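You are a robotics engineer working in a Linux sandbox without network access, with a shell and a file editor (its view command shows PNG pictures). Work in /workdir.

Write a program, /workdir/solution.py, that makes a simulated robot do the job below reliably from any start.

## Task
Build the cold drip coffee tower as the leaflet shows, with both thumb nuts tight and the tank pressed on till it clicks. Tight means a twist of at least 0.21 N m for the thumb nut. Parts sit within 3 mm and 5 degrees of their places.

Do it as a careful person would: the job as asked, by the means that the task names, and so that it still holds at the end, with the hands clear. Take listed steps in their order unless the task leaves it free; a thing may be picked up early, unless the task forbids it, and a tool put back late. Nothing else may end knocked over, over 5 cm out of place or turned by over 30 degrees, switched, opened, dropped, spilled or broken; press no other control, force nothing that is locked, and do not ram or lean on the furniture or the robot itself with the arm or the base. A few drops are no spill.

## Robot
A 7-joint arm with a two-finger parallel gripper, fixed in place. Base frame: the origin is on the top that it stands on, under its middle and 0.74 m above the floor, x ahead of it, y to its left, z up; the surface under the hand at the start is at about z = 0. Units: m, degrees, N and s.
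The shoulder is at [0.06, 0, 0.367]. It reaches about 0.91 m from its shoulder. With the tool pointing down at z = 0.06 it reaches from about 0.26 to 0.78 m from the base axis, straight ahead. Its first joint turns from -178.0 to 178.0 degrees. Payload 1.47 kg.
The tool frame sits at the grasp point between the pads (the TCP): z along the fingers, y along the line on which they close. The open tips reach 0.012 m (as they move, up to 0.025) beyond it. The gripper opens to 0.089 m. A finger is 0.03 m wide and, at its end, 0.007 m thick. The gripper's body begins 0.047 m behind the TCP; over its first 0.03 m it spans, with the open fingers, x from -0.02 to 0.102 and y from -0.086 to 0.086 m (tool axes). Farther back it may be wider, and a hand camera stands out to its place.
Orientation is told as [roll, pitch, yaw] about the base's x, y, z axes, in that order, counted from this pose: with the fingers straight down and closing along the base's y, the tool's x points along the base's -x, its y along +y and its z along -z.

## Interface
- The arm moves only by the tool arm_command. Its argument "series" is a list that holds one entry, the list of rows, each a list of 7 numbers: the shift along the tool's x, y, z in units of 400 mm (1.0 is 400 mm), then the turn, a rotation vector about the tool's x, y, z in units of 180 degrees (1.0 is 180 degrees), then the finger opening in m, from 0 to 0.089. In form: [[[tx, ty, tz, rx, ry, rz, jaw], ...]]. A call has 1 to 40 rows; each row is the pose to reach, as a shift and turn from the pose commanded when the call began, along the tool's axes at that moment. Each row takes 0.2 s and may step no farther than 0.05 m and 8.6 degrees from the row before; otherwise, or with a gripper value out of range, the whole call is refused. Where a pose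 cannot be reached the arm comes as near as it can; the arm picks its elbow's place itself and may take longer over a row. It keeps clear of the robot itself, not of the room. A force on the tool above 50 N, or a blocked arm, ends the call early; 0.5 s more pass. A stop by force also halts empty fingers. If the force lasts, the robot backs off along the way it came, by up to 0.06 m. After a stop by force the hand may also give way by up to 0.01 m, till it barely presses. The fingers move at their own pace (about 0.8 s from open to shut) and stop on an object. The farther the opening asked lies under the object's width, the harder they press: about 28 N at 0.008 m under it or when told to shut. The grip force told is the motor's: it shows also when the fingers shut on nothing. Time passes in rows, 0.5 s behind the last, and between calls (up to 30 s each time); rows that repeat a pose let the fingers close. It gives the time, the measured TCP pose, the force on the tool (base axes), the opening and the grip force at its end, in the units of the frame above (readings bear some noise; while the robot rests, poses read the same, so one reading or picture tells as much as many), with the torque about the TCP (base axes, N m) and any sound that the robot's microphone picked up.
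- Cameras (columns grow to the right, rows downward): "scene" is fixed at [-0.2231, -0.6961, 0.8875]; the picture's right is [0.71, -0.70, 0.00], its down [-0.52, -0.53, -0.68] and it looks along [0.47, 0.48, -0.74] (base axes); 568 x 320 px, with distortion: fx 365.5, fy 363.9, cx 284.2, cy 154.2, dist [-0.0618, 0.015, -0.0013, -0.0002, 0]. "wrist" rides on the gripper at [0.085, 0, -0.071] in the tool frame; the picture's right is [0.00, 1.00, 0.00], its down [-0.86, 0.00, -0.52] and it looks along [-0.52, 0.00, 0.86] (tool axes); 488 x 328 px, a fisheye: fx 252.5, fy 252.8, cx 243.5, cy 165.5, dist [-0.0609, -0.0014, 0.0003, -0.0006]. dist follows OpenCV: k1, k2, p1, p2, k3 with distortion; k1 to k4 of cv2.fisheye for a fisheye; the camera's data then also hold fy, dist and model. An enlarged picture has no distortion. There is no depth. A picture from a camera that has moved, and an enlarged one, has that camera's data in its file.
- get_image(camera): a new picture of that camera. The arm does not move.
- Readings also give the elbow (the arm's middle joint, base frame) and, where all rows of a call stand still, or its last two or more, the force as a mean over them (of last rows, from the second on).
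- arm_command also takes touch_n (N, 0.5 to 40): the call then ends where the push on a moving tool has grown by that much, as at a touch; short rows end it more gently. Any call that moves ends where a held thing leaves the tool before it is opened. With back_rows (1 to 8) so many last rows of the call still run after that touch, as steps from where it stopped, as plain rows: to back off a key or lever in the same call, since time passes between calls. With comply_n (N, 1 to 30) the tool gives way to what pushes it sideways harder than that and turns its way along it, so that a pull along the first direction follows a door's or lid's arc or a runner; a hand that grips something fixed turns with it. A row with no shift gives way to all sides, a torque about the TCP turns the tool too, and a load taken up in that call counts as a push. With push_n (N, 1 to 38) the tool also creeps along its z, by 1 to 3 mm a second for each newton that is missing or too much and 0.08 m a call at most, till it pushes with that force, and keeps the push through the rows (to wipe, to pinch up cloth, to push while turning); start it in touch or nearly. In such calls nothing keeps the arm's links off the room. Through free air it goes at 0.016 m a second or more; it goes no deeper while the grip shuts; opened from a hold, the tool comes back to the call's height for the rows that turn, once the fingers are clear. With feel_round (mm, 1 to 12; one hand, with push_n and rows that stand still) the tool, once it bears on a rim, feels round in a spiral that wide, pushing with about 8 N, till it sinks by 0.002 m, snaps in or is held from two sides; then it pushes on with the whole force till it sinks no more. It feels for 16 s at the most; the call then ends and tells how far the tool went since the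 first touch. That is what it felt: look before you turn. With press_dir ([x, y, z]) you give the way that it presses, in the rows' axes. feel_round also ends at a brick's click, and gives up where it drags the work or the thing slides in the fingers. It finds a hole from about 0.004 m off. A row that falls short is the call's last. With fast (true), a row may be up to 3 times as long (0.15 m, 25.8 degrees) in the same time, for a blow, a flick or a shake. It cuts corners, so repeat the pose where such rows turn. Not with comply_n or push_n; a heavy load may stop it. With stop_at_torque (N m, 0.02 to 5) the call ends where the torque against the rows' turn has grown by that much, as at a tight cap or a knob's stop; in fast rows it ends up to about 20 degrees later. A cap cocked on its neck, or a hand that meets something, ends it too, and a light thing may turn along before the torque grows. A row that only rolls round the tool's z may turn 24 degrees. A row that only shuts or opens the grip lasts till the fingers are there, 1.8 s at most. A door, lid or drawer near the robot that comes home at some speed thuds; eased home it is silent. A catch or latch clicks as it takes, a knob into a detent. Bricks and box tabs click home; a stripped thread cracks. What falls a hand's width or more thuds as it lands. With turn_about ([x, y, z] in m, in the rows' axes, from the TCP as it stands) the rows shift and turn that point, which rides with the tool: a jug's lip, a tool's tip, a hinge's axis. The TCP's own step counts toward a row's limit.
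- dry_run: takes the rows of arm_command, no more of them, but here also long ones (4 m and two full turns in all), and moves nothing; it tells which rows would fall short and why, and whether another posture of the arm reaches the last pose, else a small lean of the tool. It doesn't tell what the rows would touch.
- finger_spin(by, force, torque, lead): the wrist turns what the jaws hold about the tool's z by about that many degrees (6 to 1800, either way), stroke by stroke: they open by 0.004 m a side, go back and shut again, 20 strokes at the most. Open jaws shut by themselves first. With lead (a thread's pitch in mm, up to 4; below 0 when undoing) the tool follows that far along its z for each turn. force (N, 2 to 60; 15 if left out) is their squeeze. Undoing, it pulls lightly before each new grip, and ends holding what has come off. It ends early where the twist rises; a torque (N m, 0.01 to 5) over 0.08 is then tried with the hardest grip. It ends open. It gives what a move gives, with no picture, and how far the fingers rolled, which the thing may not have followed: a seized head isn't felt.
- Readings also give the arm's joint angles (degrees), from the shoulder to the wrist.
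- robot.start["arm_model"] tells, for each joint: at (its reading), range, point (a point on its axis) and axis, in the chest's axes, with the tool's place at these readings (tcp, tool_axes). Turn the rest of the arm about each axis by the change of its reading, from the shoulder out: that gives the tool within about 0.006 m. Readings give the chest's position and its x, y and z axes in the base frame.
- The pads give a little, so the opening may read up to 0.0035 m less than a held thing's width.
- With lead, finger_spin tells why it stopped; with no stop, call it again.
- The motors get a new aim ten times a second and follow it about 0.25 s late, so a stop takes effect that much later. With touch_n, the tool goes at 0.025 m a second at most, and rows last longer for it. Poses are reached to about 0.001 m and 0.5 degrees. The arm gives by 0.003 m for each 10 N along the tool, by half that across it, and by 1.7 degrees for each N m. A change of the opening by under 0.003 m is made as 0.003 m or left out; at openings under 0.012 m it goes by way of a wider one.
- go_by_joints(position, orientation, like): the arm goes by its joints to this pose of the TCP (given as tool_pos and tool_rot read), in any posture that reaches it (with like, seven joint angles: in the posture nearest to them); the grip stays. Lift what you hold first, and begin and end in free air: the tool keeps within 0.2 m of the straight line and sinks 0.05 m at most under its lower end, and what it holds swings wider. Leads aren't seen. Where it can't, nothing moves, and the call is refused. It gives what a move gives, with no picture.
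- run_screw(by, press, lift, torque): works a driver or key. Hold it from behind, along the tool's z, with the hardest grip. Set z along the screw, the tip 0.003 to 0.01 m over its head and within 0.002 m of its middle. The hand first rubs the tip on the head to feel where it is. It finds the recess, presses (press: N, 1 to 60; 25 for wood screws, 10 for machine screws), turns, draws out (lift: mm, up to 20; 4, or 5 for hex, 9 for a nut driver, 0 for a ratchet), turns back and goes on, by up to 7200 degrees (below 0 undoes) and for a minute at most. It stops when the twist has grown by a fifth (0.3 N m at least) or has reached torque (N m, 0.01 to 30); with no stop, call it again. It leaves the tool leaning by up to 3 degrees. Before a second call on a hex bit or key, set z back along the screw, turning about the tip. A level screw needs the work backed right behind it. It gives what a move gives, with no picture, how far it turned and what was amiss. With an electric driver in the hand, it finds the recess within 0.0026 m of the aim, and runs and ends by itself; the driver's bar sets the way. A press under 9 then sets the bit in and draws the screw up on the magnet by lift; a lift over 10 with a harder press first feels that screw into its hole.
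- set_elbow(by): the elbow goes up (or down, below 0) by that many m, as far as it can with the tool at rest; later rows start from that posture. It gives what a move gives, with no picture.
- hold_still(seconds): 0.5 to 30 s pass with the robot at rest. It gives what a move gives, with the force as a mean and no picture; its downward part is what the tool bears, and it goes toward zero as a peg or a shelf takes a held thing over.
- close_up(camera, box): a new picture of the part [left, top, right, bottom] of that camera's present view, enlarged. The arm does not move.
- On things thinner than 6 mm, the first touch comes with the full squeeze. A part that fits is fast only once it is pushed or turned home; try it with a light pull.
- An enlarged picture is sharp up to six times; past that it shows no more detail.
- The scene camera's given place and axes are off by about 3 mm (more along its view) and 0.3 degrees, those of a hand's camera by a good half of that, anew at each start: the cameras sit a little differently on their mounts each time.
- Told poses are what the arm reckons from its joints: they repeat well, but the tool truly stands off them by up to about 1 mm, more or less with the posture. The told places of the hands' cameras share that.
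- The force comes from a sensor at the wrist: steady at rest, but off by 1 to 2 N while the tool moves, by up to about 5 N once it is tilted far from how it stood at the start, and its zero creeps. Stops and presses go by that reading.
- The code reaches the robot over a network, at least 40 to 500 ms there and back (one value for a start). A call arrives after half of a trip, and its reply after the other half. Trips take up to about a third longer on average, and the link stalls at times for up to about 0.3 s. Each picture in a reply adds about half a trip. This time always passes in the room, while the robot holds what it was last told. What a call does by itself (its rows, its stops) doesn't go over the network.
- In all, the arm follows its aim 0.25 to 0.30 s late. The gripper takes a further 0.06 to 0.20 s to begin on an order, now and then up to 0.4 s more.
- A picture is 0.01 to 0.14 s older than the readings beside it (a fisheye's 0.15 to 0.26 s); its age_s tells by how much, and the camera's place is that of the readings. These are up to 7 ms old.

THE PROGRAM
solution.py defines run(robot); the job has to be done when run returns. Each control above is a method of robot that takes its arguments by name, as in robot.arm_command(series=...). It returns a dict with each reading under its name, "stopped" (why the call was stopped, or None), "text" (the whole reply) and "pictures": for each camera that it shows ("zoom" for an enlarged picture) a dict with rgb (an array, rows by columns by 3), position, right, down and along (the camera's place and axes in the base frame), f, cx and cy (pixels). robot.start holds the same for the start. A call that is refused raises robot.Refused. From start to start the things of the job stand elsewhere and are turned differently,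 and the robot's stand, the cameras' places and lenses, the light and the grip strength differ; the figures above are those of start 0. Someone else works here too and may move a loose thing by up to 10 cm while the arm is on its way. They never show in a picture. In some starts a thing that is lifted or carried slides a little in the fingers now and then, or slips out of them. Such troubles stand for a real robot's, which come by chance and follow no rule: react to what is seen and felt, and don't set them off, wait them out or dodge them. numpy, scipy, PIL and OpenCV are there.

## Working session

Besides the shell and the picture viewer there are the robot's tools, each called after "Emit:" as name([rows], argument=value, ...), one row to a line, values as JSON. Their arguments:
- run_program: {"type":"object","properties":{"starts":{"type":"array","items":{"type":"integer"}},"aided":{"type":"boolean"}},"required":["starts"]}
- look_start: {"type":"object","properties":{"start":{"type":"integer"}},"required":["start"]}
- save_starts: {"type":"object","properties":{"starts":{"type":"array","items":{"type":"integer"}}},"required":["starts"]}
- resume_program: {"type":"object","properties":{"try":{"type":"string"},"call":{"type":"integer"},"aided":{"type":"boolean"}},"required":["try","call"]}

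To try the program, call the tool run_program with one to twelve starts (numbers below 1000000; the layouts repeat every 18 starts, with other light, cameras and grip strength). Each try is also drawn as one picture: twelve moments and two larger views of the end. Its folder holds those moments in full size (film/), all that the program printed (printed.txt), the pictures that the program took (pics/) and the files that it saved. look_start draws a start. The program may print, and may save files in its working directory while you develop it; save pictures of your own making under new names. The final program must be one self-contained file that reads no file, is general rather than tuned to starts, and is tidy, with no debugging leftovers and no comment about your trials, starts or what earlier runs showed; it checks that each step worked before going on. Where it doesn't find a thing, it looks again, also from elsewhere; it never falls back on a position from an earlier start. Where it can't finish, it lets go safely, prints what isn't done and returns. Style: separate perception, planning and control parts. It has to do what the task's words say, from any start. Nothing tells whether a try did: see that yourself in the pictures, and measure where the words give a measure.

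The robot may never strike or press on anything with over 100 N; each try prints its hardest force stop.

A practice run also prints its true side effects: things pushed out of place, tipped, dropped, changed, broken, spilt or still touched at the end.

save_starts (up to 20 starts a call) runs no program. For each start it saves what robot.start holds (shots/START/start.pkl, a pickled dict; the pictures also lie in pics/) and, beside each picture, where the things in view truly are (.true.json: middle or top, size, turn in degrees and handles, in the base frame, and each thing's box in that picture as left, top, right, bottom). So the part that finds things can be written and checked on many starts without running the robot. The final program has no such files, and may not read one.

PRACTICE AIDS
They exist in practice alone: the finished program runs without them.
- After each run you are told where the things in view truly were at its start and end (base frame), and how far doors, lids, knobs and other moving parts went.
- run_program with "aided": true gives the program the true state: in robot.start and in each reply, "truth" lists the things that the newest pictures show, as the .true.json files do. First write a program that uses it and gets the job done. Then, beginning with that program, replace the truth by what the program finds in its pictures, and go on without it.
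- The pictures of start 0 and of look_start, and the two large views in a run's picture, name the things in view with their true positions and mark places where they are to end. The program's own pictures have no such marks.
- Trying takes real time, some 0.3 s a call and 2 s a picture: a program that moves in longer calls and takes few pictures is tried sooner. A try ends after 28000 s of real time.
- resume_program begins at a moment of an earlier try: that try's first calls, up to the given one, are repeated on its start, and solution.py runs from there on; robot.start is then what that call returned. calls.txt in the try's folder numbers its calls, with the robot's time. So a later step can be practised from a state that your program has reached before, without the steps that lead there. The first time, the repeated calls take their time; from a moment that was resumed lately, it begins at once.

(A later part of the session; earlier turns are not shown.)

```bash
cd /workdir; cat src/30_view.py src/32_fit.py src/35_detect.py
```

```text
# ======================================================================================
# Perception: pictures
# ======================================================================================

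class View:
    """A picture with its camera. For the wrist camera, opening tells where the fingers hide the view."""

    def __init__(self, picture, opening=None):
        self.rgb = picture["rgb"]
        self.size = np.array(self.rgb.shape[1::-1])
        self.focal = np.array([picture["f"], picture.get("fy", picture["f"])])
        self.centre = np.array([picture["cx"], picture["cy"]])
        self.lens, self.bend = picture.get("model"), picture.get("dist")
        axes = np.column_stack([picture["right"], picture["down"], picture["along"]])
        self.told = pose(picture["position"], Rotation.from_matrix(axes).as_matrix())
        self.at = self.told
        self.opening = opening

    def mount(self, error):
        """Puts the camera where it truly sits; error is its pose in the frame that the robot tells."""
        self.at = self.told @ error
        return self

    @cached_property
    def levels(self):
        """Log brightness, in which shade changes differences little."""
        return np.log(self.rgb.astype(np.float32) + 6)

    @property
    def tool(self):
        return self.told @ inverse(CAMERA)

    @property
    def eye(self):
        return self.at[:3, 3]

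    def project(self, points):
        p = (points - self.eye) @ self.at[:3, :3]
        if self.lens == "fisheye":
            r = np.hypot(p[..., 0], p[..., 1]) + 1e-9
            t = np.arctan2(r, p[..., 2])
            k, t2 = self.bend, np.minimum(t * t, 2.0)
            xy = p[..., :2] * (t * (1 + t2 * (k[0] + t2 * (k[1] + t2 * (k[2] + t2 * k[3])))) / r)[..., None]
        else:
            xy = p[..., :2] / np.maximum(p[..., 2:], 1e-4)
            if self.bend is not None:
                r2 = np.minimum((xy * xy).sum(-1, keepdims=True), 4.0)
                xy = xy * (1 + r2 * (self.bend[0] + r2 * self.bend[1]))
        return self.centre + self.focal * xy

    def sample(self, image, pixels):
        """The image's values at these pixels, zero outside."""
        flat = np.clip(pixels.reshape(-1, 2), -10, 4000).astype(np.float32)
        padded = np.zeros((-(-len(flat) // 1024) * 1024, 2), np.float32)
        padded[:len(flat)] = flat
        values = cv2.remap(image, padded.reshape(-1, 1024, 2), None, cv2.INTER_LINEAR)
        return values.reshape(len(padded), -1)[:len(flat)].reshape(pixels.shape[:-1] + image.shape[2:])

    def paint(self, mask, solids, value):
        for solid in solids:
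            points = solid.skin(0.02)
            points = points[(points - self.eye) @ self.at[:3, 2] > 0.01]
            if len(points) > 2:
                outline = cv2.convexHull(np.clip(self.project(points), -9000, 9000).astype(np.int32))
                cv2.fillConvexPoly(mask, outline, value)

    @cached_property
    def hand(self):
        """The hand's solids that may stand in the picture."""
        solids = [] if self.opening is None else finger_solids(self.opening) + palm_solids()[:1]
        return [s.moved(self.tool) for s in solids]

    def inside(self, points):
        pixels = self.project(points)
        return ((pixels > 2) & (pixels < self.size - 3)).all(-1) & (unit(points - self.eye) @ self.at[:3, 2] > 0.53)

    def open_pixels(self):
        """1 where the picture shows the room, 0 where the hand or the lens's rim is."""
        mask = np.ones(self.rgb.shape[:2], np.uint8)
        if self.lens == "fisheye":
            rows, columns = np.indices(mask.shape)
            mask[np.hypot(columns - self.centre[0], rows - self.centre[1]) > 0.96 * self.focal[0]] = 0
        if self.opening is not None:
            self.paint(mask, self.hand, 0)
            rim = 2 * int(0.012 * self.focal[0]) + 1
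            mask = cv2.erode(mask, np.ones((rim, rim), np.uint8))
        return mask.astype(np.float32)


def ramp(value, low, high):
    return np.clip((value - low) / (high - low), 0, 1).astype(np.float32)


def ground_grid(low, high, step, height=0.0):
    """Points of a level grid, indexed by x and then y."""
    xs, ys = np.meshgrid(np.arange(low[0], high[0], step), np.arange(low[1], high[1], step), indexing="ij")
    return np.dstack([xs, ys, np.full_like(xs, height)]).astype(np.float32)


def find_table(views):
    """The blue table top as a box whose x axis points away from its open side."""
    grid = ground_grid((-1.3, -1.4), (1.5, 1.4), 0.01)
    blue, seen = np.zeros((2,) + grid.shape[:2])
    for view in views:
        red, green, blue_part = np.moveaxis(cv2.blur(view.rgb, (3, 3)).astype(np.float32) + 4, 2, 0)
        like_top = (blue_part > 1.22 * red) & (green > 1.08 * red) & (blue_part > 1.06 * green) & (blue_part > 60)
        pixels, free = view.project(grid), view.open_pixels()
        blue += view.sample(like_top * free, pixels)
        seen += view.sample(free, pixels)
    top = ndimage.binary_opening((blue > 0.7) & (blue > 0.3 * seen), np.ones((4, 4)))
    labels, _ = ndimage.label(ndimage.binary_closing(top, np.ones((7, 7))))
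    areas = np.bincount(labels.ravel())
    top &= (labels > 0) & (areas[labels] > 200)
    if top.sum() < 1000:
        raise Trouble("the table is not in view")
    middle, sides, angle = cv2.minAreaRect(grid[top][:, :2].copy())
    ways = [(heading(angle + 90 * k), sides[k % 2] / 2, sides[1 - k % 2] / 2) for k in range(4)]
    ahead, depth, width = min(ways, key=lambda way: way[1] - way[0][:2] @ middle)
    return Solid(pose((*middle, -0.02), turn(Z, bearing(ahead))), (depth, width, 0.02))



# ======================================================================================
# Perception: fitting a part's model to the edges in pictures
# ======================================================================================

@dataclass
class Edges:
    """Points on a thing's edges in one view. Normals lie square to the line of sight and point outward."""
    points: np.ndarray
    tangents: np.ndarray
    normals: np.ndarray
    materials: np.ndarray
    outer: np.ndarray


def visible_edges(thing, view, screens=()):
    """The edges of thing that neither it, nor the hand, nor the screening solids hide."""
    solids, step = thing.solids, np.clip(thing.kind.radius / 12, 0.0015, 0.008)
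    bodies = [s.grown(-0.0003, 0.0002) for s in solids]
    found = []
    for k, solid in enumerate(solids + [mark.moved(thing.at) for mark in thing.kind.marks]):
        points, tangents, outer = solid.edges(view.eye, step)
        seen, outer = view.inside(points), outer & (solid.material != "hole")
        for body in bodies[:k] + bodies[k + 1:]:
            entry = body.entry(view.eye, points)
            if body.material != "glass":
                seen &= entry > (0.994 if solid.material == "hole" else 1.0)
            if body.material == solid.material:
                outer &= np.isinf(entry)
        normals = unit(np.cross(tangents, points - view.eye))
        normals *= np.sign(((points - solid.at[:3, 3]) * normals).sum(1, keepdims=True) + 1e-12)
        found.append([column[seen] for column in (points, tangents, normals, np.full(len(points), solid.material), outer)])
    columns = [np.concatenate(column) for column in zip(*found)]
    seen = np.ones(len(columns[0]), bool)
    for screen in [s.grown(0.0008, 0.0008) for s in view.hand] + [s for s in screens if s.material != "glass"]:
        seen &= screen.entry(view.eye, columns[0]) > 1
    return Edges(*(column[seen] for column in columns))


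def colour_response(view, edges, offsets):
    """Along each outline point's normal: how well the part's material ends there."""
    span = max(2, int(round(0.004 / (offsets[1] - offsets[0]))))
    wider = np.linspace(-1, 1, len(offsets) + 2 * span) * (offsets[-1] + span * (offsets[1] - offsets[0]))
    pixels = view.project(edges.points[:, None] + edges.normals[:, None] * wider[:, None])
    like, used = np.zeros(pixels.shape[:2], np.float32), np.zeros(len(pixels), bool)
    for material in set(edges.materials[edges.outer]) & set(view.materials):
        rows = edges.outer & (edges.materials == material)
        like[rows], used[rows] = view.sample(view.materials[material], pixels[rows]), True
    step = np.r_[np.ones(span), 0, -np.ones(span)] / span
    return ndimage.correlate1d(like, step, axis=1)[:, span:-span].clip(0), used


def edge_response(view, edges, offsets):
    """Along each point's normal: how clearly an edge runs there."""
    distance = np.linalg.norm(edges.points - view.eye, axis=1).mean()
    blur = max(offsets[1] - offsets[0], distance / view.focal[0])
    across = edges.points[:, None] + edges.normals[:, None] * offsets[:, None]
    levels = sum(view.sample(view.levels, view.project(across + edges.tangents[:, None] * blur * k))
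                 for k in (-1.5, -0.5, 0.5, 1.5)) / 4
    sigma = blur / (offsets[1] - offsets[0])
    slope = ndimage.gaussian_filter1d(levels, sigma, axis=1, order=1, mode="nearest") * sigma * 2.5
    strength = np.linalg.norm(slope + 0.8 * (slope - slope.mean(2, keepdims=True)), axis=2)
    crest = strength / (ndimage.maximum_filter1d(strength, 2 * int(2 * sigma + 0.5) + 1, axis=1) + 1e-6)
    return strength ** 2 / (strength ** 2 + 0.07 ** 2) * crest ** 4, np.ones(len(strength), bool)


def climb(responses, offsets, rates, slack):
    """The small motion that brings the edges onto the best responses, and the mean response there.

    Rates tell how each point moves along its normal with each freedom; slack is how far each is likely to go."""
    reach, rows, rates = offsets[-1], np.arange(len(rates)), rates * slack
    spacing = offsets[1] - offsets[0]

    def worth(motions, blur):
        smooth = np.pad(ndimage.gaussian_filter1d(responses, blur, axis=1), ((0, 0), (1, 1)))
        columns = np.rint((motions @ rates.T + reach) / spacing).astype(int).clip(-1, len(offsets)) + 1
        return smooth[rows, columns].mean(1) * np.exp(-0.02 * (motions ** 2).sum(1))

    spread = np.minimum(1.2, 0.7 * reach / (np.abs(rates).max(0) + 1e-9))
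    trials = np.random.default_rng(0).normal(size=(500, len(slack))) * spread * np.linspace(0, 1, 500)[:, None] ** 0.5
    motions = trials[np.argsort(-worth(trials, 2.5))[:5]]
    for motion in motions:
        for window in np.array([4, 3, 3, 2, 2, 1.5, 1.5, 1.2]) * spacing:
            near = responses * np.exp(-0.5 * ((offsets - (rates @ motion)[:, None]) / window) ** 2)
            peak = near.max(1)
            weights = peak ** 2 / window ** 2 / 4
            wanted = near ** 2 @ offsets / ((near ** 2).sum(1) + 1e-12)
            motion[:] = np.linalg.solve(rates.T * weights @ rates + np.eye(len(slack)), rates.T @ (weights * wanted))
    scores = worth(motions, 0.8)
    return motions[scores.argmax()] * slack, scores.max()


def nudged(T, frame, motion):
    """T after a small motion (shift, then rotation vector) along and about the axes of frame."""
    return frame @ pose(motion[:3], Rotation.from_rotvec(motion[3:]).as_matrix()) @ inverse(frame) @ T


def edge_rates(edges, frame):
    arms = np.cross(edges.points - frame[:3, 3], edges.normals)
    return np.hstack([edges.normals @ frame[:3, :3], arms @ frame[:3, :3]])


def fit(thing, views, slack, reaches, respond=edge_response, screens=(), frame=None):
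    """The thing moved to where it matches the views best, and how well it matches (0 to 1).

    Slack (three in m, three in degrees) counts along the axes of frame: by default the base's, at the thing."""
    slack = np.array(slack) * (1, 1, 1, *np.radians([1, 1, 1])) + 1e-7
    score = 0.0
    for reach in reaches:
        offsets, about = np.linspace(-reach, reach, 41), pose(thing.middle) if frame is None else frame
        responses, rates = [], []
        for view in views:
            edges = visible_edges(thing, view, screens)
            if len(edges.points) > 5:
                response, used = respond(view, edges, offsets)
                responses.append(response[used])
                rates.append(edge_rates(edges, about)[used])
        if sum(map(len, rates)) < 12:
            return thing, 0.0
        motion, score = climb(np.vstack(responses), offsets, np.vstack(rates), slack)
        thing = Thing(thing.kind, nudged(thing.at, about, motion))
    return thing, score


# ======================================================================================
# Perception: finding things by their colours
# ======================================================================================

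def table_tint(views):
    """The table top's log red/green and green/blue ratios; other colours are told against them."""
    ratios = np.concatenate([-np.diff(view.levels, axis=2)[view.rgb[..., 2] > 70][::7] for view in views])
    return np.median(ratios[(ratios[:, 0] < -0.07) & (ratios[:, 1] < -0.07)], axis=0)


def materials(view, tint):
    """For each material, how much each pixel looks like it (0 to 1)."""
    levels = cv2.GaussianBlur(view.levels, (0, 0), 0.6)
    red, yellow = np.moveaxis(-np.diff(levels, axis=2) - tint, 2, 0)
    off = np.hypot(red, yellow)
    bare = levels[..., 1][(off < 0.05) & (view.rgb[..., 2] > 40)]
    light = levels[..., 1] - (np.percentile(bare, 60) if bare.size > 2000 else 4.8)
    grey = ramp(red, 0.4, 0.28) * ramp(yellow, 0.42, 0.3)
    brass = np.maximum(ramp(yellow - 0.3 * red, 0.52, 0.68), ramp(light, 0.25, 0.4) * ramp(yellow, 0.25, 0.4))
    return {"table": ramp(off, 0.075, 0.045) * ramp(light, -1.7, -1.3),
            "glass": ramp(yellow, 0.035, 0.07) * ramp(yellow - red, 0.0, 0.04) * grey * ramp(light, -0.8, -0.5),
            "white": ramp(red, 0.07, 0.12) * ramp(yellow, 0.04, 0.09) * grey * ramp(light, -0.6, -0.3),
            "black": grey * np.maximum(ramp(light, -0.55, -0.85) * ramp(off, 0.05, 0.11), ramp(light, -1.3, -1.7)),
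            "walnut": ramp(red, 0.22, 0.4) * ramp(light, -0.25, -0.55) * ramp(yellow - red, 0.1, -0.02),
            "beech": ramp(red, 0.22, 0.33) * ramp(yellow - red, -0.02, 0.08) * ramp(light, -1.5, -1.1) * (1 - brass),
            "brass": brass * ramp(light, -1.6, -1.1),
            "amber": ramp(red, 0.25, 0.45) * ramp(yellow, 0.3, 0.5) * ramp(light, -1.7, -1.3)}
```

```bash
cd /workdir; cat src/50_plan.py src/70_arm.py
```

```text
# ======================================================================================
# Planning: postures, ways and grasps
# ======================================================================================

def walls_round(table):
    depth, width, _ = table.half
    walls = [box((depth, depth + 1), (-2, 2), (0, 3)), box((-2, 2), (width, width + 1), (0, 3)),
             box((-2, 2), (-width - 1, -width), (0, 3))]
    return [wall.moved(table.at) for wall in walls]


def clearance(points, solids, radii=0.0, enough=0.06):
    """The least distance from the points (or balls) to the solids, counted up to enough."""
    middle = (points.min(0) + points.max(0)) / 2
    spread = np.linalg.norm(points - middle, axis=1).max() + np.max(radii)
    near = [s for s in solids if s.distance(middle) < spread + enough]
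    return min([enough] + [(s.distance(points) - radii).min() for s in near])


def along(poses, step):
    """Poses at most step apart on the straight legs between the given ones."""
    yield poses[0]
    for A, B in zip(poses, poses[1:]):
        count = max(1, int(np.ceil(gap(A, B)[0] / step)))
        for k in range(count):
            yield between(A, B, (k + 1) / count)


@dataclass
class Way:
    """Straight legs from a pose in free air, reached with joints, down to the last pose."""
    joints: np.ndarray
    poses: list
    jaw: float
    room: float


@dataclass
class Move:
    """How a part gets from where it is to goal; final tells whether that is its seat."""
    hold: Hold
    pick: Way
    place: Way
    goal: np.ndarray
    final: bool


class Planner:
    ARM_ROOM, TRAVEL_ROOM, HAND_ROOM, AMPLE_ROOM, OWN_ROOM = 0.022, 0.028, 0.0025, 0.008, 0.009

    def __init__(self, kinematics, world):
        self.kinematics, self.world = kinematics, world

    def arm_margin(self, joints, solids, own_room=ARM_ROOM):
        """How much more room the arm's links have than they need."""
        if not self.kinematics.allows(joints):
            return -1.0
        centres, radii = self.kinematics.balls(joints)
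        own = min(clearance(centres, POLE, radii), clearance(centres[10:], STAND, radii[10:]))
        return min(clearance(centres, solids + [self.world.table], radii) - self.ARM_ROOM, own - own_room)

    def hand_margin(self, tool, points, solids):
        return clearance(apply(tool, points), solids + STAND + POLE + [self.world.table]) - self.TRAVEL_ROOM

    def posture(self, target, points):
        """Joint angles that put the tool at target in free air, or None."""
        solids = self.world.solids()
        if self.hand_margin(target, points, solids) < 0:
            return None
        return next((q for q in self.kinematics.postures(target) if self.arm_margin(q, solids) > 0.003), None)

    def vantage(self, point, level, points, turns=(0, 45, -45, 90, -90, 135, -135), pitches=(15, 0, 30, -12, 42)):
        """Joint angles at which the camera, level high, looks at point; None if there are none.

        Turns count from the camera standing outward."""
        for spin, pitch in sorted(itertools.product(turns, pitches),
                                  key=lambda pair: turns.index(pair[0]) + 1.5 * pitches.index(pair[1])):
            axes = tool_axes(bearing(point - SHOULDER) + 180 + spin, pitch)
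            sight = axes @ CAMERA[:3, 2]
            eye = point + sight * (level - point[2]) / sight[2]
            joints = self.posture(pose(eye - axes @ CAMERA[:3, 3], axes), points)
            if joints is not None and -42 < joints[1] and abs(joints[2]) < 50:
                return joints
        return None

    def follow(self, poses, solids):
        """Joint angles at the first pose from which the arm can follow the straight legs, or None."""
        for start in self.kinematics.postures(poses[0]):
            joints = start
            for k, stop in enumerate(along(poses, 0.05)):
                before, joints = joints, self.kinematics.solve(stop, joints)
                if self.arm_margin(joints, solids, 0.012 if k else 0.025) < 0 or np.abs(joints - before).max() > 90:
                    break
            else:
                return start
        return None

    def _rises(self, joints):
        """The same posture, and postures higher up and nearer to the middle of the reach."""
        yield joints
        tool = self.kinematics.forward(joints)
        outward = (tool[:3, 3] - SHOULDER) * (1, 1, 0)
        inward = unit(outward) * np.clip(np.linalg.norm(outward), 0.33, 0.55) - outward
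        for level, share in ((0.22, 0), (0.32, 0), (0.42, 0), (0.42, 1), (0.52, 1)):
            if level > tool[2, 3] + 0.03:
                raised = self.kinematics.solve(shifted(tool, Z * (level - tool[2, 3]) + share * inward), joints)
                if raised is not None:
                    yield raised
        if abs(joints[2]) > 20:
            yield np.array([joints[0], 0, joints[2], 102, 0, 78, joints[6]])
        for spread in (0, -25, 25):
            yield np.array([joints[0] + joints[2] + spread, 0, 0, 102, 0, 78, joints[6]])

    def route(self, start, goal, points):
        """Postures to pass on the way from start to goal; the joints move evenly from each to the next."""
        solids = self.world.solids()
        stops = list(self._rises(start)) + list(self._rises(goal))[::-1]
        last = len(stops) - 1

        def margins(joints):
            return np.array([self.arm_margin(joints, solids),
                             self.hand_margin(self.kinematics.forward(joints), points, solids)])

        first_lack, last_lack = (np.maximum(0.002 - margins(end), 0) for end in (start, goal))

        def passable(a, b):
            count = int(np.ceil(np.abs((stops[b] - stops[a]) * (1, 1, 1, 1, 0.5, 0.5, 0.3)).max() / 2.5)) + 1
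            for share in sorted(np.linspace(0, 1, count + 1)[1:], key=lambda s: abs(s - 0.5)):
                excused = np.maximum(first_lack * (a == 0) * (1 - share ** 2),
                                     last_lack * (b == last) * (1 - (1 - share) ** 2))
                if (margins(stops[a] + share * (stops[b] - stops[a])) + excused).min() < 0:
                    return False
            return True

        queue, reached = [(0.0, [0])], set()
        while queue:
            cost, path = heapq.heappop(queue)
            if path[-1] in reached or len(path) > 1 and not passable(*path[-2:]):
                continue
            if path[-1] == last:
                return [stops[k] for k in path[1:]]
            reached.add(path[-1])
            for k in set(range(len(stops))) - reached:
                heapq.heappush(queue, (cost + 40 + np.abs(stops[k] - stops[path[-1]])[:6].max(), path + [k]))
        raise Trouble("there is no free way for the arm")

    def way(self, tool, rises, hold, thing, aim=None):
        """The way down to tool and back up, for a hand that takes or leaves thing; None if it is barred.

        Rises are the way's corners as seen from tool."""
        poses = [shifted(tool, rise) for rise in rises[::-1]] + [tool]
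        lowest = apply(tool, hand_points(hold.width))[:, 2].min()
        others = [s for s in self.world.solids(without=aim) + self.world.boards if s.top > lowest - 0.0003]
        if lowest < 0.0005:
            return None
        for spare in (0.018, 0.012, 0.007):
            jaw = round(min(OPEN, hold.width + spare), 3)
            points = np.vstack([hand_points(jaw), finger_points(hold.width)])
            if clearance(apply(tool, points), STAND + POLE) < self.OWN_ROOM:
                continue
            room = min(clearance(apply(T, points), others) for T in along([shifted(tool, rises[0]), tool], 0.03))
            if room > self.AMPLE_ROOM or room > self.HAND_ROOM and spare < 0.01:
                break
        else:
            return None
        if clearance(apply(tool, palm_points()), thing.solids) < 0.004:
            return None
        load = np.vstack([s.skin(0.006) for s in thing.solids])
        for T in along(poses, 0.03):
            hand = apply(T, hand_points(jaw))
            if (clearance(hand, others) < self.HAND_ROOM or clearance(hand, STAND + POLE) < self.OWN_ROOM
                    or clearance(load + T[:3, 3] - tool[:3, 3], STAND) < 0.003):
                return None
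        joints = self.follow(poses, others)
        return None if joints is None else Way(joints, poses, jaw, room)

    def _best(self, ways, enough=4):
        """The roomiest of the first few ways that are not barred."""
        found = []
        for way in ways:
            if way is not None:
                found.append(way)
                if way.room > 2 * self.AMPLE_ROOM or len(found) == enough:
                    break
        return max(found, key=lambda way: way.room, default=None)

    def _turns(self, thing, hold):
        """The poses of the part that look alike; those come first that put the hand's camera outward."""
        step = 15 if thing.kind.round else 180
        alike = [thing.at]
        if thing.kind.reversible:
            alike.append(thing.at @ pose(Z * thing.kind.height, turn(X, 180)))
        options = []
        for at in alike:
            if abs(at[2, 2]) < 0.95 and thing.kind.round:
                at = pose(at[:3, 3], np.column_stack([np.cross(unit(np.cross(Z, at[:3, 2])), at[:3, 2]),
                                                      unit(np.cross(Z, at[:3, 2])), at[:3, 2]]))
            options += [at @ pose(axes=turn(Z, spin)) for spin in range(0, 360, step)]
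        outward = unit((thing.middle - SHOULDER) * (1, 1, 0))
        tools = [(at, at @ hold.tool) for at in options]
        tools = [(at, tool) for at, tool in tools if tool[2, 2] < -0.15 and abs(tool[2, 1]) < 0.3]
        return [at for at, tool in sorted(tools, key=lambda pair: -pair[1][:3, 0] @ outward)]

    def pick(self, thing, hold):
        outward = unit((thing.middle - SHOULDER) * (1, 1, 0))

        def ways(roll):
            for at in self._turns(thing, hold):
                tool = at @ hold.tool
                tool = tool @ pose(axes=turn(X, roll * np.sign(tool[:3, 1] @ outward)))
                cramped = STAND[0].distance(thing.middle) < 0.16 or roll
                for out in (0.03, 0.08) if cramped else (0,):
                    yield self.way(tool, [Z * 0.018, Z * 0.04 + min(out, 0.03) * outward * bool(roll),
                                          Z * 0.12 + out * outward], hold, thing, thing)

        for roll in (0,) if thing.kind.round else (0, 6, 12, 18, 24, 30):
            way = self._best(ways(roll))
            if way is not None:
                return way
        return None

    def place(self, thing, goal, hold, top):
        """The way down to goal; at its start the part's foot hangs at the level top."""
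        placed = Thing(thing.kind, goal)
        rise = max(0.05, top - min(apply(goal, Z * z)[2] for z in (0, thing.kind.height)))
        return self._best(self.way(at @ hold.tool, [Z * rise], hold, placed, thing) for at in self._turns(placed, hold))

    def free_spots(self, thing):
        """Places on the table with room round them, within easy reach, the nearest to thing first."""
        world = self.world
        spots = ground_grid((-0.6, -0.7), (0.7, 0.7), 0.03).reshape(-1, 3).astype(float)
        others = world.solids(without=thing) + world.boards + STAND
        room = np.min([s.distance(spots + Z * s.at[2, 3].clip(0, 0.08)) for s in others], axis=0) - thing.kind.radius
        inside = (np.abs(apply(inverse(world.table.at), spots)[:, :2]) < np.array(world.table.half[:2]) - 0.08).all(1)
        reach = np.linalg.norm((spots - SHOULDER)[:, :2], axis=1)
        cost = np.linalg.norm(spots - thing.middle, axis=1) * 0.05 - np.minimum(room, 0.09)
        good = inside & (reach > 0.3) & (reach < 0.62) & (room > 0.03)
        return spots[good][np.argsort(cost[good])]

    def move(self, thing, seat):
        """Straight to the seat if one hold serves both ends; else to a free spot where such a hold is possible."""
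        kind = thing.kind
        top = max(ROD_TOP + 0.03, seat[2, 3] + 0.05)
        fits = False
        for hold in kind.fitting:
            place = self.place(thing, seat, hold, top)
            pick = place and self.pick(thing, hold)
            if pick is not None:
                return Move(hold, pick, place, seat, True)
            fits |= place is not None
        if not fits:
            raise Trouble(f"the hand cannot bring the {kind.name} to its place")
        for hold in kind.fitting + list(kind.fetching):
            pick = self.pick(thing, hold)
            if pick is None:
                continue
            for spot in self.free_spots(thing)[:12]:
                goal = pose(spot, turn(Z, bearing(spot - SHOULDER) + 90))
                place = self.place(thing, goal, hold, 0.1)
                if place is not None:
                    return Move(hold, pick, place, goal, False)
        raise Trouble(f"the hand cannot get at the {kind.name}")

# ======================================================================================
# Control: the arm
# ======================================================================================

class Arm:
    """Moves the tool in the base frame and keeps the newest readings."""

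    def __init__(self, robot):
        self.robot = robot
        self.jaw = OPEN
        self._read(robot.start, None)

    def _read(self, reply, aim):
        self.reply, self.stopped = reply, reply["stopped"]
        self.at = pose(reply["tool_pos"], tool_axes(*reply["tool_rot"][::-1]))
        self.joints = np.array(reply["joint angles"])
        self.opening = reply["opening"]
        self.force = np.array(reply["contact_force"])
        self.aim = self.at if aim is None or self.stopped else aim
        return reply

    def _row(self, target):
        step = inverse(self.aim) @ target
        spin = Rotation.from_matrix(step[:3, :3]).as_rotvec(degrees=True)
        return [float(v) for v in (*step[:3, 3] / 0.4, *spin / 180, self.jaw)]

    def rows_to(self, target, step=0.04, rest=0):
        length, angle = gap(self.aim, target)
        count = int(np.clip(np.ceil(max(length / step, angle / 7)), 1, 40 - rest))
        return [[self._row(between(self.aim, target, min(1, (k + 1) / count))) for k in range(count + rest)]]

    def line(self, target, step=0.04, rest=0, **how):
        """Goes straight to target and tells why it stopped short, if it did."""
        reply = self.robot.arm_command(series=self.rows_to(target, step, rest), **how)
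        self._read(reply, None if "push_n" in how or "comply_n" in how else target)
        return self.stopped

    def by_joints(self, target, joints):
        rpy = Rotation.from_matrix(target[:3, :3] @ TOOL_DOWN).as_euler("xyz", degrees=True)
        self._read(self.robot.go_by_joints(position=target[:3, 3].tolist(), orientation=rpy.tolist(),
                                           like=joints.tolist()), target)
        return self.stopped

    def travel(self, planner, goal, points):
        """Goes by joints to the posture goal; points are the hand and its load, in the tool's frame."""
        for stop in planner.route(self.joints, goal, points):
            start = self.joints
            count = int(np.ceil(np.abs((stop - start) * (1, 1.2, 1, 1, 0.7, 0.7, 0.3)).max() / 65))
            for k in range(count):
                joints = start + (stop - start) * (k + 1) / count
                if self.by_joints(planner.kinematics.forward(joints), joints):
                    raise Trouble(f"the arm was stopped on its way: {self.stopped}")

    def rest(self, seconds=0.5):
        self._read(self.robot.hold_still(seconds=seconds), self.aim)

    def set_jaw(self, opening):
        self.jaw = float(np.clip(opening, 0, OPEN))
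        self.line(self.aim)
```

```bash
cd /workdir; for f in env truthworld x_aided x_survey2 logrobot cal0 plan_test why truth mont; do echo "=== $f"; cat dev/$f.py; done; ls runs/013_start56 runs/013_start56/pics | head -40
```

```text
=== env
import sys,glob,pickle,os; sys.path.insert(0,'/workdir/dev')
from mont import mont
from cam0 import start,loadpic
for _f in sorted(glob.glob('/workdir/src/*.py')): exec(compile(open(_f).read(),_f,'exec'))
np.set_printoptions(precision=4,suppress=True,linewidth=170)
def plane(v,o,eu,ev,ur,vr,S,grid=None,lab=2):
    U,V=np.meshgrid(np.arange(ur[0],ur[1],1/S),np.arange(vr[0],vr[1],1/S))
    im=v.sample(v.rgb[...,::-1].copy(),v.project(np.array(o)+U[...,None]*np.array(eu)+V[...,None]*np.array(ev)))
    im=(255*(im/255.)**0.75).astype('u1')
    if grid:
        for t in np.arange(np.ceil(ur[0]/grid)*grid,ur[1]-1/S,grid):
            x=int(round((t-ur[0])*S)); im[::5,x]=(0,0,255) if abs(t)>1e-6 else (0,255,0)
            if round(t/grid)%lab==0: cv2.putText(im,'%d'%round(t*1000),(x-8,im.shape[0]-4),0,0.35,(0,255,255),1)
        for t in np.arange(np.ceil(vr[0]/grid)*grid,vr[1]-1/S,grid):
            y=int(round((t-vr[0])*S)); im[y,::5]=(0,0,255) if abs(t)>1e-6 else (0,255,0)
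            if round(t/grid)%lab==0: cv2.putText(im,'%d'%round(-t*1000),(0,y+3),0,0.35,(0,255,255),1)
    return im
exec(open('/workdir/dev/truthworld.py').read())
def overlay(v,things,scale=1,screens=()):
    im=(255*(v.rgb[...,::-1]/255.)**0.65).astype('u1').copy()
    if scale!=1: im=cv2.resize(im,None,fx=scale,fy=scale,interpolation=cv2.INTER_CUBIC)
    for th,col in things:
        e=visible_edges(th,v,screens)
        for u in (v.project(e.points)+0.5)*scale-0.5: cv2.circle(im,tuple(np.int32(np.round(u*16))),12,col,-1,cv2.LINE_AA,4)
    return im
KINDS={k.name:k for k in NAMES.values()}
=== truthworld

NAMES={'drip tower base':BASE,'drip valve':VALVE,'grounds cup':CUP,'long sleeve':LONG_SLEEVE,'rod collar':COLLAR,'short sleeve':SHORT_SLEEVE,'small carafe':CARAFE,'small hole shelf':SMALL_SHELF,'stem filter':FILTER,'tank lid':LID,'thumb nut':NUT,'water tank':TANK,'wide hole shelf':WIDE_SHELF}
def true_thing(t):
    k=NAMES[t['name']]; R=turn(Z,t['yaw'])@turn(Y,t['tilt'])
    c=np.array(t['centre'],float)
    if t['tilt']==0:
        c[2]=t['foot_top_z'][0]; return Thing(k,pose(c,R))
    return Thing(k,pose(c-R[:,2]*k.height/2,R))
def true_world(table,truth):
    w=World(table,walls_round(table))
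    for t in truth:
        if t['name']=='leaflet':
            T=pose(np.array(t['centre'])*(1,1,0),turn(Z,t['yaw']))
            if T[:3,1]@table.at[:3,0]<0: T=T@pose(axes=turn(Z,180))
            w.fixtures+=[Solid(T@pose((0,-0.0965+0.074,0.129),turn(X,-30)),(0.21,0.003,0.15)),box((-0.21,0.21),(0,0.097),(0,0.18)).moved(T)]
        elif t['name'] in NAMES:
            th=true_thing(t)
            if th.kind is BASE: w.base=th
            else: w.loose.append(th)
        elif t['name']=='parts board': w.boards.append(Solid(pose(np.array(t['centre'])*(1,1,0)+Z*0.005,turn(Z,t['yaw'])),(0.125,0.055,0.005)))
    if len(w.fixtures)==3: w.fixtures.append(box((0.17,1),(-0.33,0.12),(0.02,0.29)).moved(table.at))
    sh=[t for t in w.loose if t.kind in (WIDE_SHELF,SMALL_SHELF)]
    if len(sh)==2: w.boards.append(box((-0.1,0.1),(-0.095,0.095),(-0.02,-0.01)).moved(between(sh[0].at,sh[1].at,0.5)))
    return w
def seats():
    b=PLATE_TOP
    return [(LONG_SLEEVE,-ROD_X,b),(LONG_SLEEVE,ROD_X,b),(CARAFE,0,b),(WIDE_SHELF,0,b+.105),(CUP,0,b+.089),(FILTER,0,b+.092),(SHORT_SLEEVE,-ROD_X,b+.115),(SHORT_SLEEVE,ROD_X,b+.115),
      (SMALL_SHELF,0,b+.19),(COLLAR,-ROD_X,b+.2),(COLLAR,ROD_X,b+.2),(NUT,-ROD_X,b+.208),(NUT,ROD_X,b+.208),(VALVE,0,b+.18),(TANK,0,b+.211),(LID,0,b+.286)]
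=== x_aided

import os
def run(robot):
    robot=_Log(robot); arm=Arm(robot); S=_pk.load(open(SURVEY,'rb')) if os.path.exists(SURVEY) else print('no file access')
    kin=Kinematics(START0 if 'arm_model' not in robot.start else robot.start); data=[]; last={}
    def pic(cam='wrist',box=None):
        r=robot.get_image(camera=cam) if box is None else robot.close_up(camera=cam,box=[float(b) for b in box])
        last['truth']=r.get('truth',[]); return r['pictures']['zoom' if box else cam]
    W=pic()
    def zoom(c,half):
        v=View(W); v.at=arm.at@CAMERA; u=v.project(np.array(c)); h=max(40,252*half/np.linalg.norm(v.eye-c))
        if not (20<u[0]<468 and 20<u[1]<300): return None
        return pic(box=np.clip([u[0]-h,u[1]-h,u[0]+h,u[1]+h],0,[488,328,488,328]).tolist())
    def see(th,stage,extra=()):
        arm.rest(); p=zoom(th.middle,max(th.kind.height/2,th.kind.radius)+0.02) or pic()
        c=[t for t in last['truth'] if NAMES.get(t['name']) is th.kind]
        t=min(c,key=lambda t:np.linalg.norm(t['centre']-th.middle)) if c else None
        robot.note(stage,th.kind.name,t and (t['centre'],t['yaw'],t['tilt'],t['foot_top_z']),'expected',np.round(th.middle,4))
        data.append(dict(stage=stage,kind=th.kind.name,pic=p,truth=t,at=th.at.copy(),opening=arm.opening,extra=[zoom(c,h) for c,h in extra],full=pic()))
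        _pk.dump(data,open('steps.pkl','wb'))
        return t
    table=Solid(*S['table']); world=true_world(table,S['truth']); pl=Planner(kin,world)
    B=world.base.at
    if BASEFIX is not None: B=world.base.at=pose(B[:3,3]+BASEFIX[:3],turn(Z,bearing(B[:3,0])+BASEFIX[3]))
    def legs(poses,**k):
        for T in poses:
            if arm.line(T,**k): robot.note('stopped',arm.stopped); return arm.stopped
    def settle(T):
        arm.rest(); err=T@inverse(arm.at); arm.line(pose(arm.aim[:3,3]+T[:3,3]-arm.at[:3,3],err[:3,:3]@arm.aim[:3,:3]))
    def carry(th,m):
        kind=th.kind
        arm.set_jaw(m.pick.jaw); arm.travel(pl,m.pick.joints,hand_points(m.pick.jaw)[::3])
        t=see(th,'hover')
        if t is not None and np.linalg.norm(t['centre']-th.middle)>0.003:
            robot.note('MOVED'); th.at=true_thing(t).at; return None
        legs(m.pick.poses[1:-1]); t=see(th,'near')
        if t is not None and np.linalg.norm(t['centre']-th.middle)>0.003:
            robot.note('MOVED'); th.at=true_thing(t).at; legs(m.pick.poses[-2::-1]); return None
        legs(m.pick.poses[-1:],touch_n=8)
        arm.set_jaw(max(0,m.hold.width-0.012)); legs(m.pick.poses[-2::-1]); world.loose.remove(th)
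        held=Thing(kind,arm.at@inverse(m.hold.tool)); see(held,'lifted')
        load=apply(inverse(m.hold.tool),np.vstack([s.skin(0.008) for s in kind.solids]))
        arm.travel(pl,m.place.joints,np.vstack([hand_points(m.hold.width)[::3],load]))
        held.at=arm.at@inverse(m.hold.tool); t=see(held,'above',[(apply(B,(x,0,ROD_TOP)),0.02) for x in (-ROD_X,ROD_X)] if m.final else [])
        if arm.opening<m.hold.width-0.008: raise Trouble('lost it')
        fix=np.zeros(3)
        if t is not None and np.linalg.norm(t['centre']-held.middle)>0.0018: fix=(held.middle-t['centre']); robot.note('fix',fix)
        top,end=(shifted(T,fix) for T in m.place.poses)
        arm.line(top); settle(top); end=pose(end[:3,3]+arm.aim[:3,3]-top[:3,3],arm.aim[:3,:3])
        if kind is NUT and m.final:
            arm.line(end,touch_n=4); arm.rest(); held.at=arm.at@inverse(m.hold.tool); see(held,'onrod')
            for k in range(4):
                arm._read(robot.finger_spin(by=720,force=15,torque=0.3,lead=1.25),None); see(held,'spun')
                if arm.stopped or 'twist' in arm.reply['text']: break
            arm.jaw=m.place.jaw
        else:
            arm.line(shifted(end,-Z*0.004),touch_n=5); arm.rest(); robot.note('down to',np.round((arm.at[:3,3]-end[:3,3])*1000,1),arm.force)
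            if kind is TANK and m.final:
                for f in (10,20,30,38): arm.line(arm.aim,rest=8,push_n=f); robot.note('push',f,np.round((arm.at[:3,3]-end[:3,3])*1000,1),arm.force)
        arm.set_jaw(m.place.jaw)
        new=Thing(kind,m.goal); arm.line(shifted(arm.aim,Z*(top[2,3]-arm.aim[2,3]))); t=see(new,'placed')
        if m.final: world.built.append(new)
        else: world.loose.append(new)
        return m.final
    for n,(kind,x,z) in enumerate(seats()):
        seat=B@pose((x,0,z))
        if n<FIRST:
            world.loose.remove([t for t in world.loose if t.kind is kind][0]); world.built.append(Thing(kind,seat)); continue
        robot.note('=== STEP',n,kind.name,'call',robot.n)
        for k in range(5):
            c=[t for t in world.loose if t.kind is kind]; th=c[0] if k==0 else c[-1] if done is False else th
            done=carry(th,pl.move(th,seat))
            if done: break
SURVEY='/workdir/runs/010_start18/survey.pkl'; FIRST=0; BASEFIX=None
=== x_survey2

def run(robot):
    robot=_Log(robot); arm=Arm(robot); kin=Kinematics(robot.start)
    data={'survey':[], 'calib':[]}; truth={}
    def pic(cam='wrist',box=None):
        r=robot.get_image(camera=cam) if box is None else robot.close_up(camera=cam,box=[float(b) for b in box])
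        for t in r.get('truth',[]): truth[(t['name'],round(t['centre'][0],2),round(t['centre'][1],2))]=t
        return r['pictures']['zoom' if box else cam]
    P=robot.start['pictures']; data['start']=robot.start
    def zoom(c,half):
        v=View(P['wrist']); v.at=arm.at@CAMERA; u=v.project(np.array(c)); h=max(40,252*half/np.linalg.norm(v.eye-c))
        if not (20<u[0]<468 and 20<u[1]<300): return None
        return pic(box=np.clip([u[0]-h,u[1]-h,u[0]+h,u[1]+h],0,[488,328,488,328]).tolist())
    table=find_table([View(P['scene']),View(P['wrist'],OPEN)]); walls=walls_round(table)
    world=World(table,walls+[box((-table.half[0],1),(-1,1),(0,0.29)).moved(table.at)]); pl=Planner(kin,world); H=hand_points(OPEN)[::3]
    arm.line(shifted(arm.at,Z*(0.36-arm.at[2,3])))
    spots=[]
    for v in (-0.45,0.4):
        for u in (-0.72,-0.36,0,0.36,0.72):
            c=apply(table.at,(v*table.half[0],u*table.half[1],0.02)); d=(c-SHOULDER)*(1,1,0); r=np.linalg.norm(d)
            c=c+unit(d)*(np.clip(r,0.2,0.72)-r)
            q=pl.vantage(c,0.45,H)
            if q is None: robot.note('no spot',u,v)
            else: spots.append(q)
    for q in sorted(spots,key=lambda q:q[0]+q[2]):
        try: arm.travel(pl,q,H)
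        except (robot.Refused,Trouble) as e: robot.note('fail',e); continue
        arm.rest(); data['survey'].append(pic())
        for name,c in (('leaflet',apply(table.at,(0.27,-0.1,0.15))),):
            if not any(t['name']==name for t in truth.values()): zoom(c,0.05)
        ls=[t for t in truth.values() if t['name']=='long sleeve']
        if ls and not any(t['name']=='parts board' for t in truth.values()): zoom(np.array(ls[0]['centre'])*(1,1,0),0.05)
    data['scene']=pic('scene')
    data['truth']=list(truth.values()); data['table']=(table.at,table.half)
    _pk.dump(data,open('survey.pkl','wb'))
    world=true_world(table,truth.values()); pl=Planner(kin,world); b=world.base.at; c=b[:3,3]; az=bearing(c-SHOULDER)
    for y in sorted((bearing(b[:3,0])+90*k+45 for k in range(4)),key=lambda y:wrap(180+az-y)):
        q=pl.posture(pose(c+Z*0.31,tool_axes(y)),H)
        if q is None: robot.note('no calib',y); continue
        try: arm.travel(pl,q,H)
        except (robot.Refused,Trouble) as e: robot.note('fail',e); continue
        arm.rest()
        data['calib'].append([zoom(apply(b,(0.07,0,0.243)),0.02),zoom(apply(b,(-0.07,0,0.243)),0.02),zoom(c+Z*0.02,0.06),pic()])
    _pk.dump(data,open('survey.pkl','wb'))
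=== logrobot

import pickle as _pk, time as _tm
class _Log:
    """dev only: logs every call to log.txt"""
    def __init__(s,r): s._r=r; s.start=r.start; s.Refused=r.Refused; s.f=open('log.txt','w'); s.n=0; s.calls=[]; s.t0=_tm.time()
    def note(s,*a): print('#',*a,file=s.f,flush=True)
    def __getattr__(s,name):
        fn=getattr(s._r,name)
        def call(**kw):
            k2={k:(('%d rows->'%len(v[0]))+str(np.round(np.array(v[0][-1])*[400,400,400,180,180,180,1000],1).tolist()) if k=='series' else (np.round(v,3).tolist() if not isinstance(v,str) else v)) for k,v in kw.items()}
            s.n+=1
            try: r=fn(**kw)
            except s.Refused as e:
                print(s.n,name,k2,'REFUSED',e,file=s.f,flush=True); raise
            std=('time_s','tool_pos','tool_rot','contact_force','moment','opening','grip_force','joint angles')
            skip=std+('elbow','joints allow','chest ','truth')
            extra=' | '.join(l for l in r['text'].split('\n') if not l.startswith(skip))
            print(s.n,'[%.0f]'%(_tm.time()-s.t0),name,k2,*[r[k] for k in std if k in r],extra if name not in('close_up','get_image') else '',file=s.f,flush=True)
            if r.get('truth'): s.truth=r['truth']
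            return r
        return call
=== cal0
exec(open('/workdir/dev/env.py').read())
def circle_fit(v,c,r,L):
    """quick: centre (at fixed height) and radius of a level circle"""
    a=np.linspace(0,2*np.pi,60,endpoint=False); U=np.c_[np.cos(a),np.sin(a),0*a]; c=np.array(c,float)
    img=cv2.GaussianBlur(v.rgb.astype('f4'),(0,0),1.0)
    for L in (L,L/2,L/4):
        t=np.linspace(-L,L,41); pr=v.sample(img,v.project(c+U[:,None]*(r+t)[None,:,None]))
        g=np.linalg.norm(np.gradient(pr,axis=1),axis=2); d=t[g.argmax(1)]
        s=least_squares(lambda p:U[:,:2]@p[:2]+p[2]-d,[0,0,0],loss='cauchy',f_scale=L/10).x; c[:2]+=s[:2]; r+=s[2]
    return c,r
def calib(d):
    b=[t for t in d['truth'] if t['name']=='drip tower base'][0]; c=np.array(b['centre'])*(1,1,0)
    pts=[c+Z*0.243+heading(b['yaw'])*0.07,c+Z*0.243-heading(b['yaw'])*0.07,c+Z*0.02]; obs=[]
    for row in d['calib']:
        for k,p in enumerate(row):
            if p is None: continue
            v=View(p)
            if k<2:
                g=ground_grid(pts[k][:2]-0.007,pts[k][:2]+0.007,0.0002,0.243); im=v.sample(v.rgb.astype('f4').min(2),v.project(g))
                K=np.hypot(*np.mgrid[-18:19,-18:19]); K=(K<13)/(K<13).sum()-((K>15)&(K<18))/((K>15)&(K<18)).sum()
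                s=cv2.filter2D(im,-1,K.astype('f4')); cc,r=circle_fit(v,g[np.unravel_index(s.argmax(),s.shape)],0.0028,0.0006)
            else:
                g=ground_grid(pts[k][:2]-0.045,pts[k][:2]+0.045,0.0005,0.02); im=v.sample(v.rgb.astype('f4')@np.array([0,1,-1],'f4'),v.project(g))
                K=np.hypot(*np.mgrid[-75:76,-75:76])*0.5; K=(abs(K-32.5)<1.5)*1.0
                s=cv2.filter2D(im,-1,K.astype('f4'),borderType=cv2.BORDER_CONSTANT); cc,r=circle_fit(v,g[np.unravel_index(s.argmax(),s.shape)],0.034,0.0015)
            obs.append((v,k,v.project(cc),r))
    def res(p):
        E=pose(p[:3],Rotation.from_rotvec(p[3:6]).as_matrix()); P=p[6:].reshape(3,3); out=[]
        for v,k,u,r in obs:
            v.mount(E); out+=list((v.project(P[k])-u)/v.focal*np.linalg.norm(v.eye-P[k])/0.0001)
        return np.r_[out,p[:3]/0.0017,p[3:6]/0.003,(P[:2,2]-0.243)/0.0007,(P[2,2]-0.02)/0.003]
    s=least_squares(res,np.r_[np.zeros(6),np.ravel(pts)],loss='soft_l1',x_scale=0.001); p=s.x
    P=p[6:].reshape(3,3)
    print('E mm',p[:3]*1000,'deg',np.degrees(p[3:6]),'rms mm',np.sqrt(np.mean(s.fun[:-9]**2))*0.1,'span',np.linalg.norm(P[0]-P[1]),'z',P[:,2],'mid',P[:2,:2].mean(0),P[2,:2],c[:2],np.array([o[3] for o in obs])*1000)
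    return pose(p[:3],Rotation.from_rotvec(p[3:6]).as_matrix())
=== plan_test
exec(open('/workdir/dev/env.py').read()); exec(open('/workdir/dev/truthworld.py').read())
import json,time
for i in map(int,sys.argv[1:]):
    s=start(i); P=s['pictures']; table=find_table([View(P['scene']),View(P['wrist'],OPEN)])
    seen={}
    for cam in ['scene','wrist']:
        for th in json.load(open(f'shots/{i}/pics/000_{cam}.true.json'))['things']: seen[(th['name'],tuple(th['centre']))]=th
    for f in sorted(glob.glob('runs/*/survey.pkl')):
        if int(f.split('start')[1].split('/')[0])%18==i:
            for th in pickle.load(open(f,'rb'))['truth']:
                if th['name'] in ('leaflet','parts board') or not any(k[0]==th['name'] and np.linalg.norm(np.subtract(k[1],th['centre']))<0.01 for k in seen): seen[(th['name'],tuple(th['centre']))]=th
    w=true_world(table,seen.values()); kin=Kinematics(s); pl=Planner(kin,w); q=np.array(s['joint angles']); out=[]; t0=time.time()
    for kind,x,z in seats():
        seat=w.base.at@pose((x,0,z)); c=[t for t in w.loose if t.kind is kind]
        if c:
            th=c[0]
            try:
                for n in range(3):
                    m=pl.move(th,seat); k=(kind.fitting+list(kind.fetching)).index(m.hold)
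                    r1=pl.route(q,m.pick.joints,hand_points(m.pick.jaw)[::3]); w.loose.remove(th)
                    load=apply(inverse(m.hold.tool),np.vstack([s_.skin(0.008) for s_ in kind.solids]))
                    r2=pl.route(m.pick.joints,m.place.joints,np.vstack([hand_points(m.hold.width)[::3],load])); q=m.place.joints
                    out.append('%s%s h%d %.0f/%.0f s%.0f/%.0f r%d%d'%(kind.name[:7],'' if m.final else '*',k,m.pick.room*1000,m.place.room*1000,m.pick.joints[2],m.place.joints[2],len(r1),len(r2)))
                    if m.final: break
                    th=Thing(kind,m.goal); w.loose.append(th)
            except Trouble as e:
                if os.environ.get('DBG'): import traceback; traceback.print_exc(); print(q,m.pick.joints,m.place.joints,m.pick.poses[0][:3,3],m.place.poses[0][:3,3])
                out.append('!!! %s: %s'%(kind.name,e))
                if th in w.loose: w.loose.remove(th)
        w.built.append(Thing(kind,seat))
    import re; print(i,'%.0fs'%(time.time()-t0),' | '.join(x for x in out if os.environ.get('ALL') or '*' in x or '!!!' in x or not ' h0' in x or re.search(r' h\d+ [0-6]/|/[0-5] s',x)),flush=True)
=== why
import collections
WHY=collections.Counter()
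def _prof(frame,event,arg):
    if event=='return' and frame.f_code.co_name in('way','follow','passable','posture'):
        bad=arg is None or arg is False or isinstance(arg,np.bool_) and not arg
        WHY[(frame.f_code.co_name,frame.f_lineno,'bad' if bad else 'ok')]+=1
def why(fn):
    WHY.clear(); sys.setprofile(_prof)
    try: r=fn()
    except Trouble as e: r=e
    sys.setprofile(None); L=open('/workdir/src/50_plan.py').read().split('\n')
    for k,n in sorted(WHY.items()): print('  ',k,n,L[k[1]-2].strip()[:90] if k[2]=='bad' else '')
    return r
def layout(run):
    d=pickle.load(open(f'/workdir/runs/{run}/survey.pkl','rb')); table=Solid(*d['table']); w=true_world(table,d['truth']); kin=Kinematics(start(0)); return d,w,kin,Planner(kin,w)
=== truth
import json,sys
for i in range(18):
    seen={}
    for cam in ['scene','wrist']:
        t=json.load(open(f'shots/{i}/pics/000_{cam}.true.json'))
        for th in t['things']:
            seen[(th['name'],tuple(th['centre']))]=th
    print('---',i)
    print('; '.join(f"{th['name']} {th['centre']} y{th['yaw']:.0f}"+(f" T{th['tilt']}" if th['tilt'] else '') for k,th in sorted(seen.items())))
=== mont
import cv2,numpy as np,sys,glob
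def mont(files,out,cols=4,size=None):
    ims=[cv2.imread(f) if isinstance(f,str) else f for f in files]
    h=max(i.shape[0] for i in ims); w=max(i.shape[1] for i in ims)
    ims=[cv2.copyMakeBorder(i,0,h-i.shape[0],0,w-i.shape[1],cv2.BORDER_CONSTANT) for i in ims]
    for f,i in zip(files,ims):
        if isinstance(f,str): cv2.putText(i,f.split('/')[-1][:-4],(3,14),0,0.45,(0,255,255),1)
    while len(ims)%cols: ims.append(np.zeros_like(ims[0]))
    M=np.vstack([np.hstack(ims[k:k+cols]) for k in range(0,len(ims),cols)])
    if size: M=cv2.resize(M,None,fx=size,fy=size,interpolation=cv2.INTER_AREA)
    cv2.imwrite(out,M)
if __name__=='__main__':
    mont(sys.argv[3:],'dev/v.png',int(sys.argv[1]),float(sys.argv[2]))
runs/013_start56:
calls.txt
film
film.png
log.txt
pics
printed.txt
solution.py
survey.pkl

runs/013_start56/pics:
000_scene.json
000_scene.png
000_wrist.json
000_wrist.png
007_wrist.json
007_wrist.png
011_wrist.json
011_wrist.png
012_zoom.json
012_zoom.png
013_zoom.json
013_zoom.png
016_wrist.json
016_wrist.png
017_zoom.json
017_zoom.png
021_wrist.json
021_wrist.png
022_zoom.json
022_zoom.png
023_zoom.json
023_zoom.png
026_wrist.json
026_wrist.png
027_zoom.json
027_zoom.png
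028_zoom.json
028_zoom.png
032_wrist.json
```

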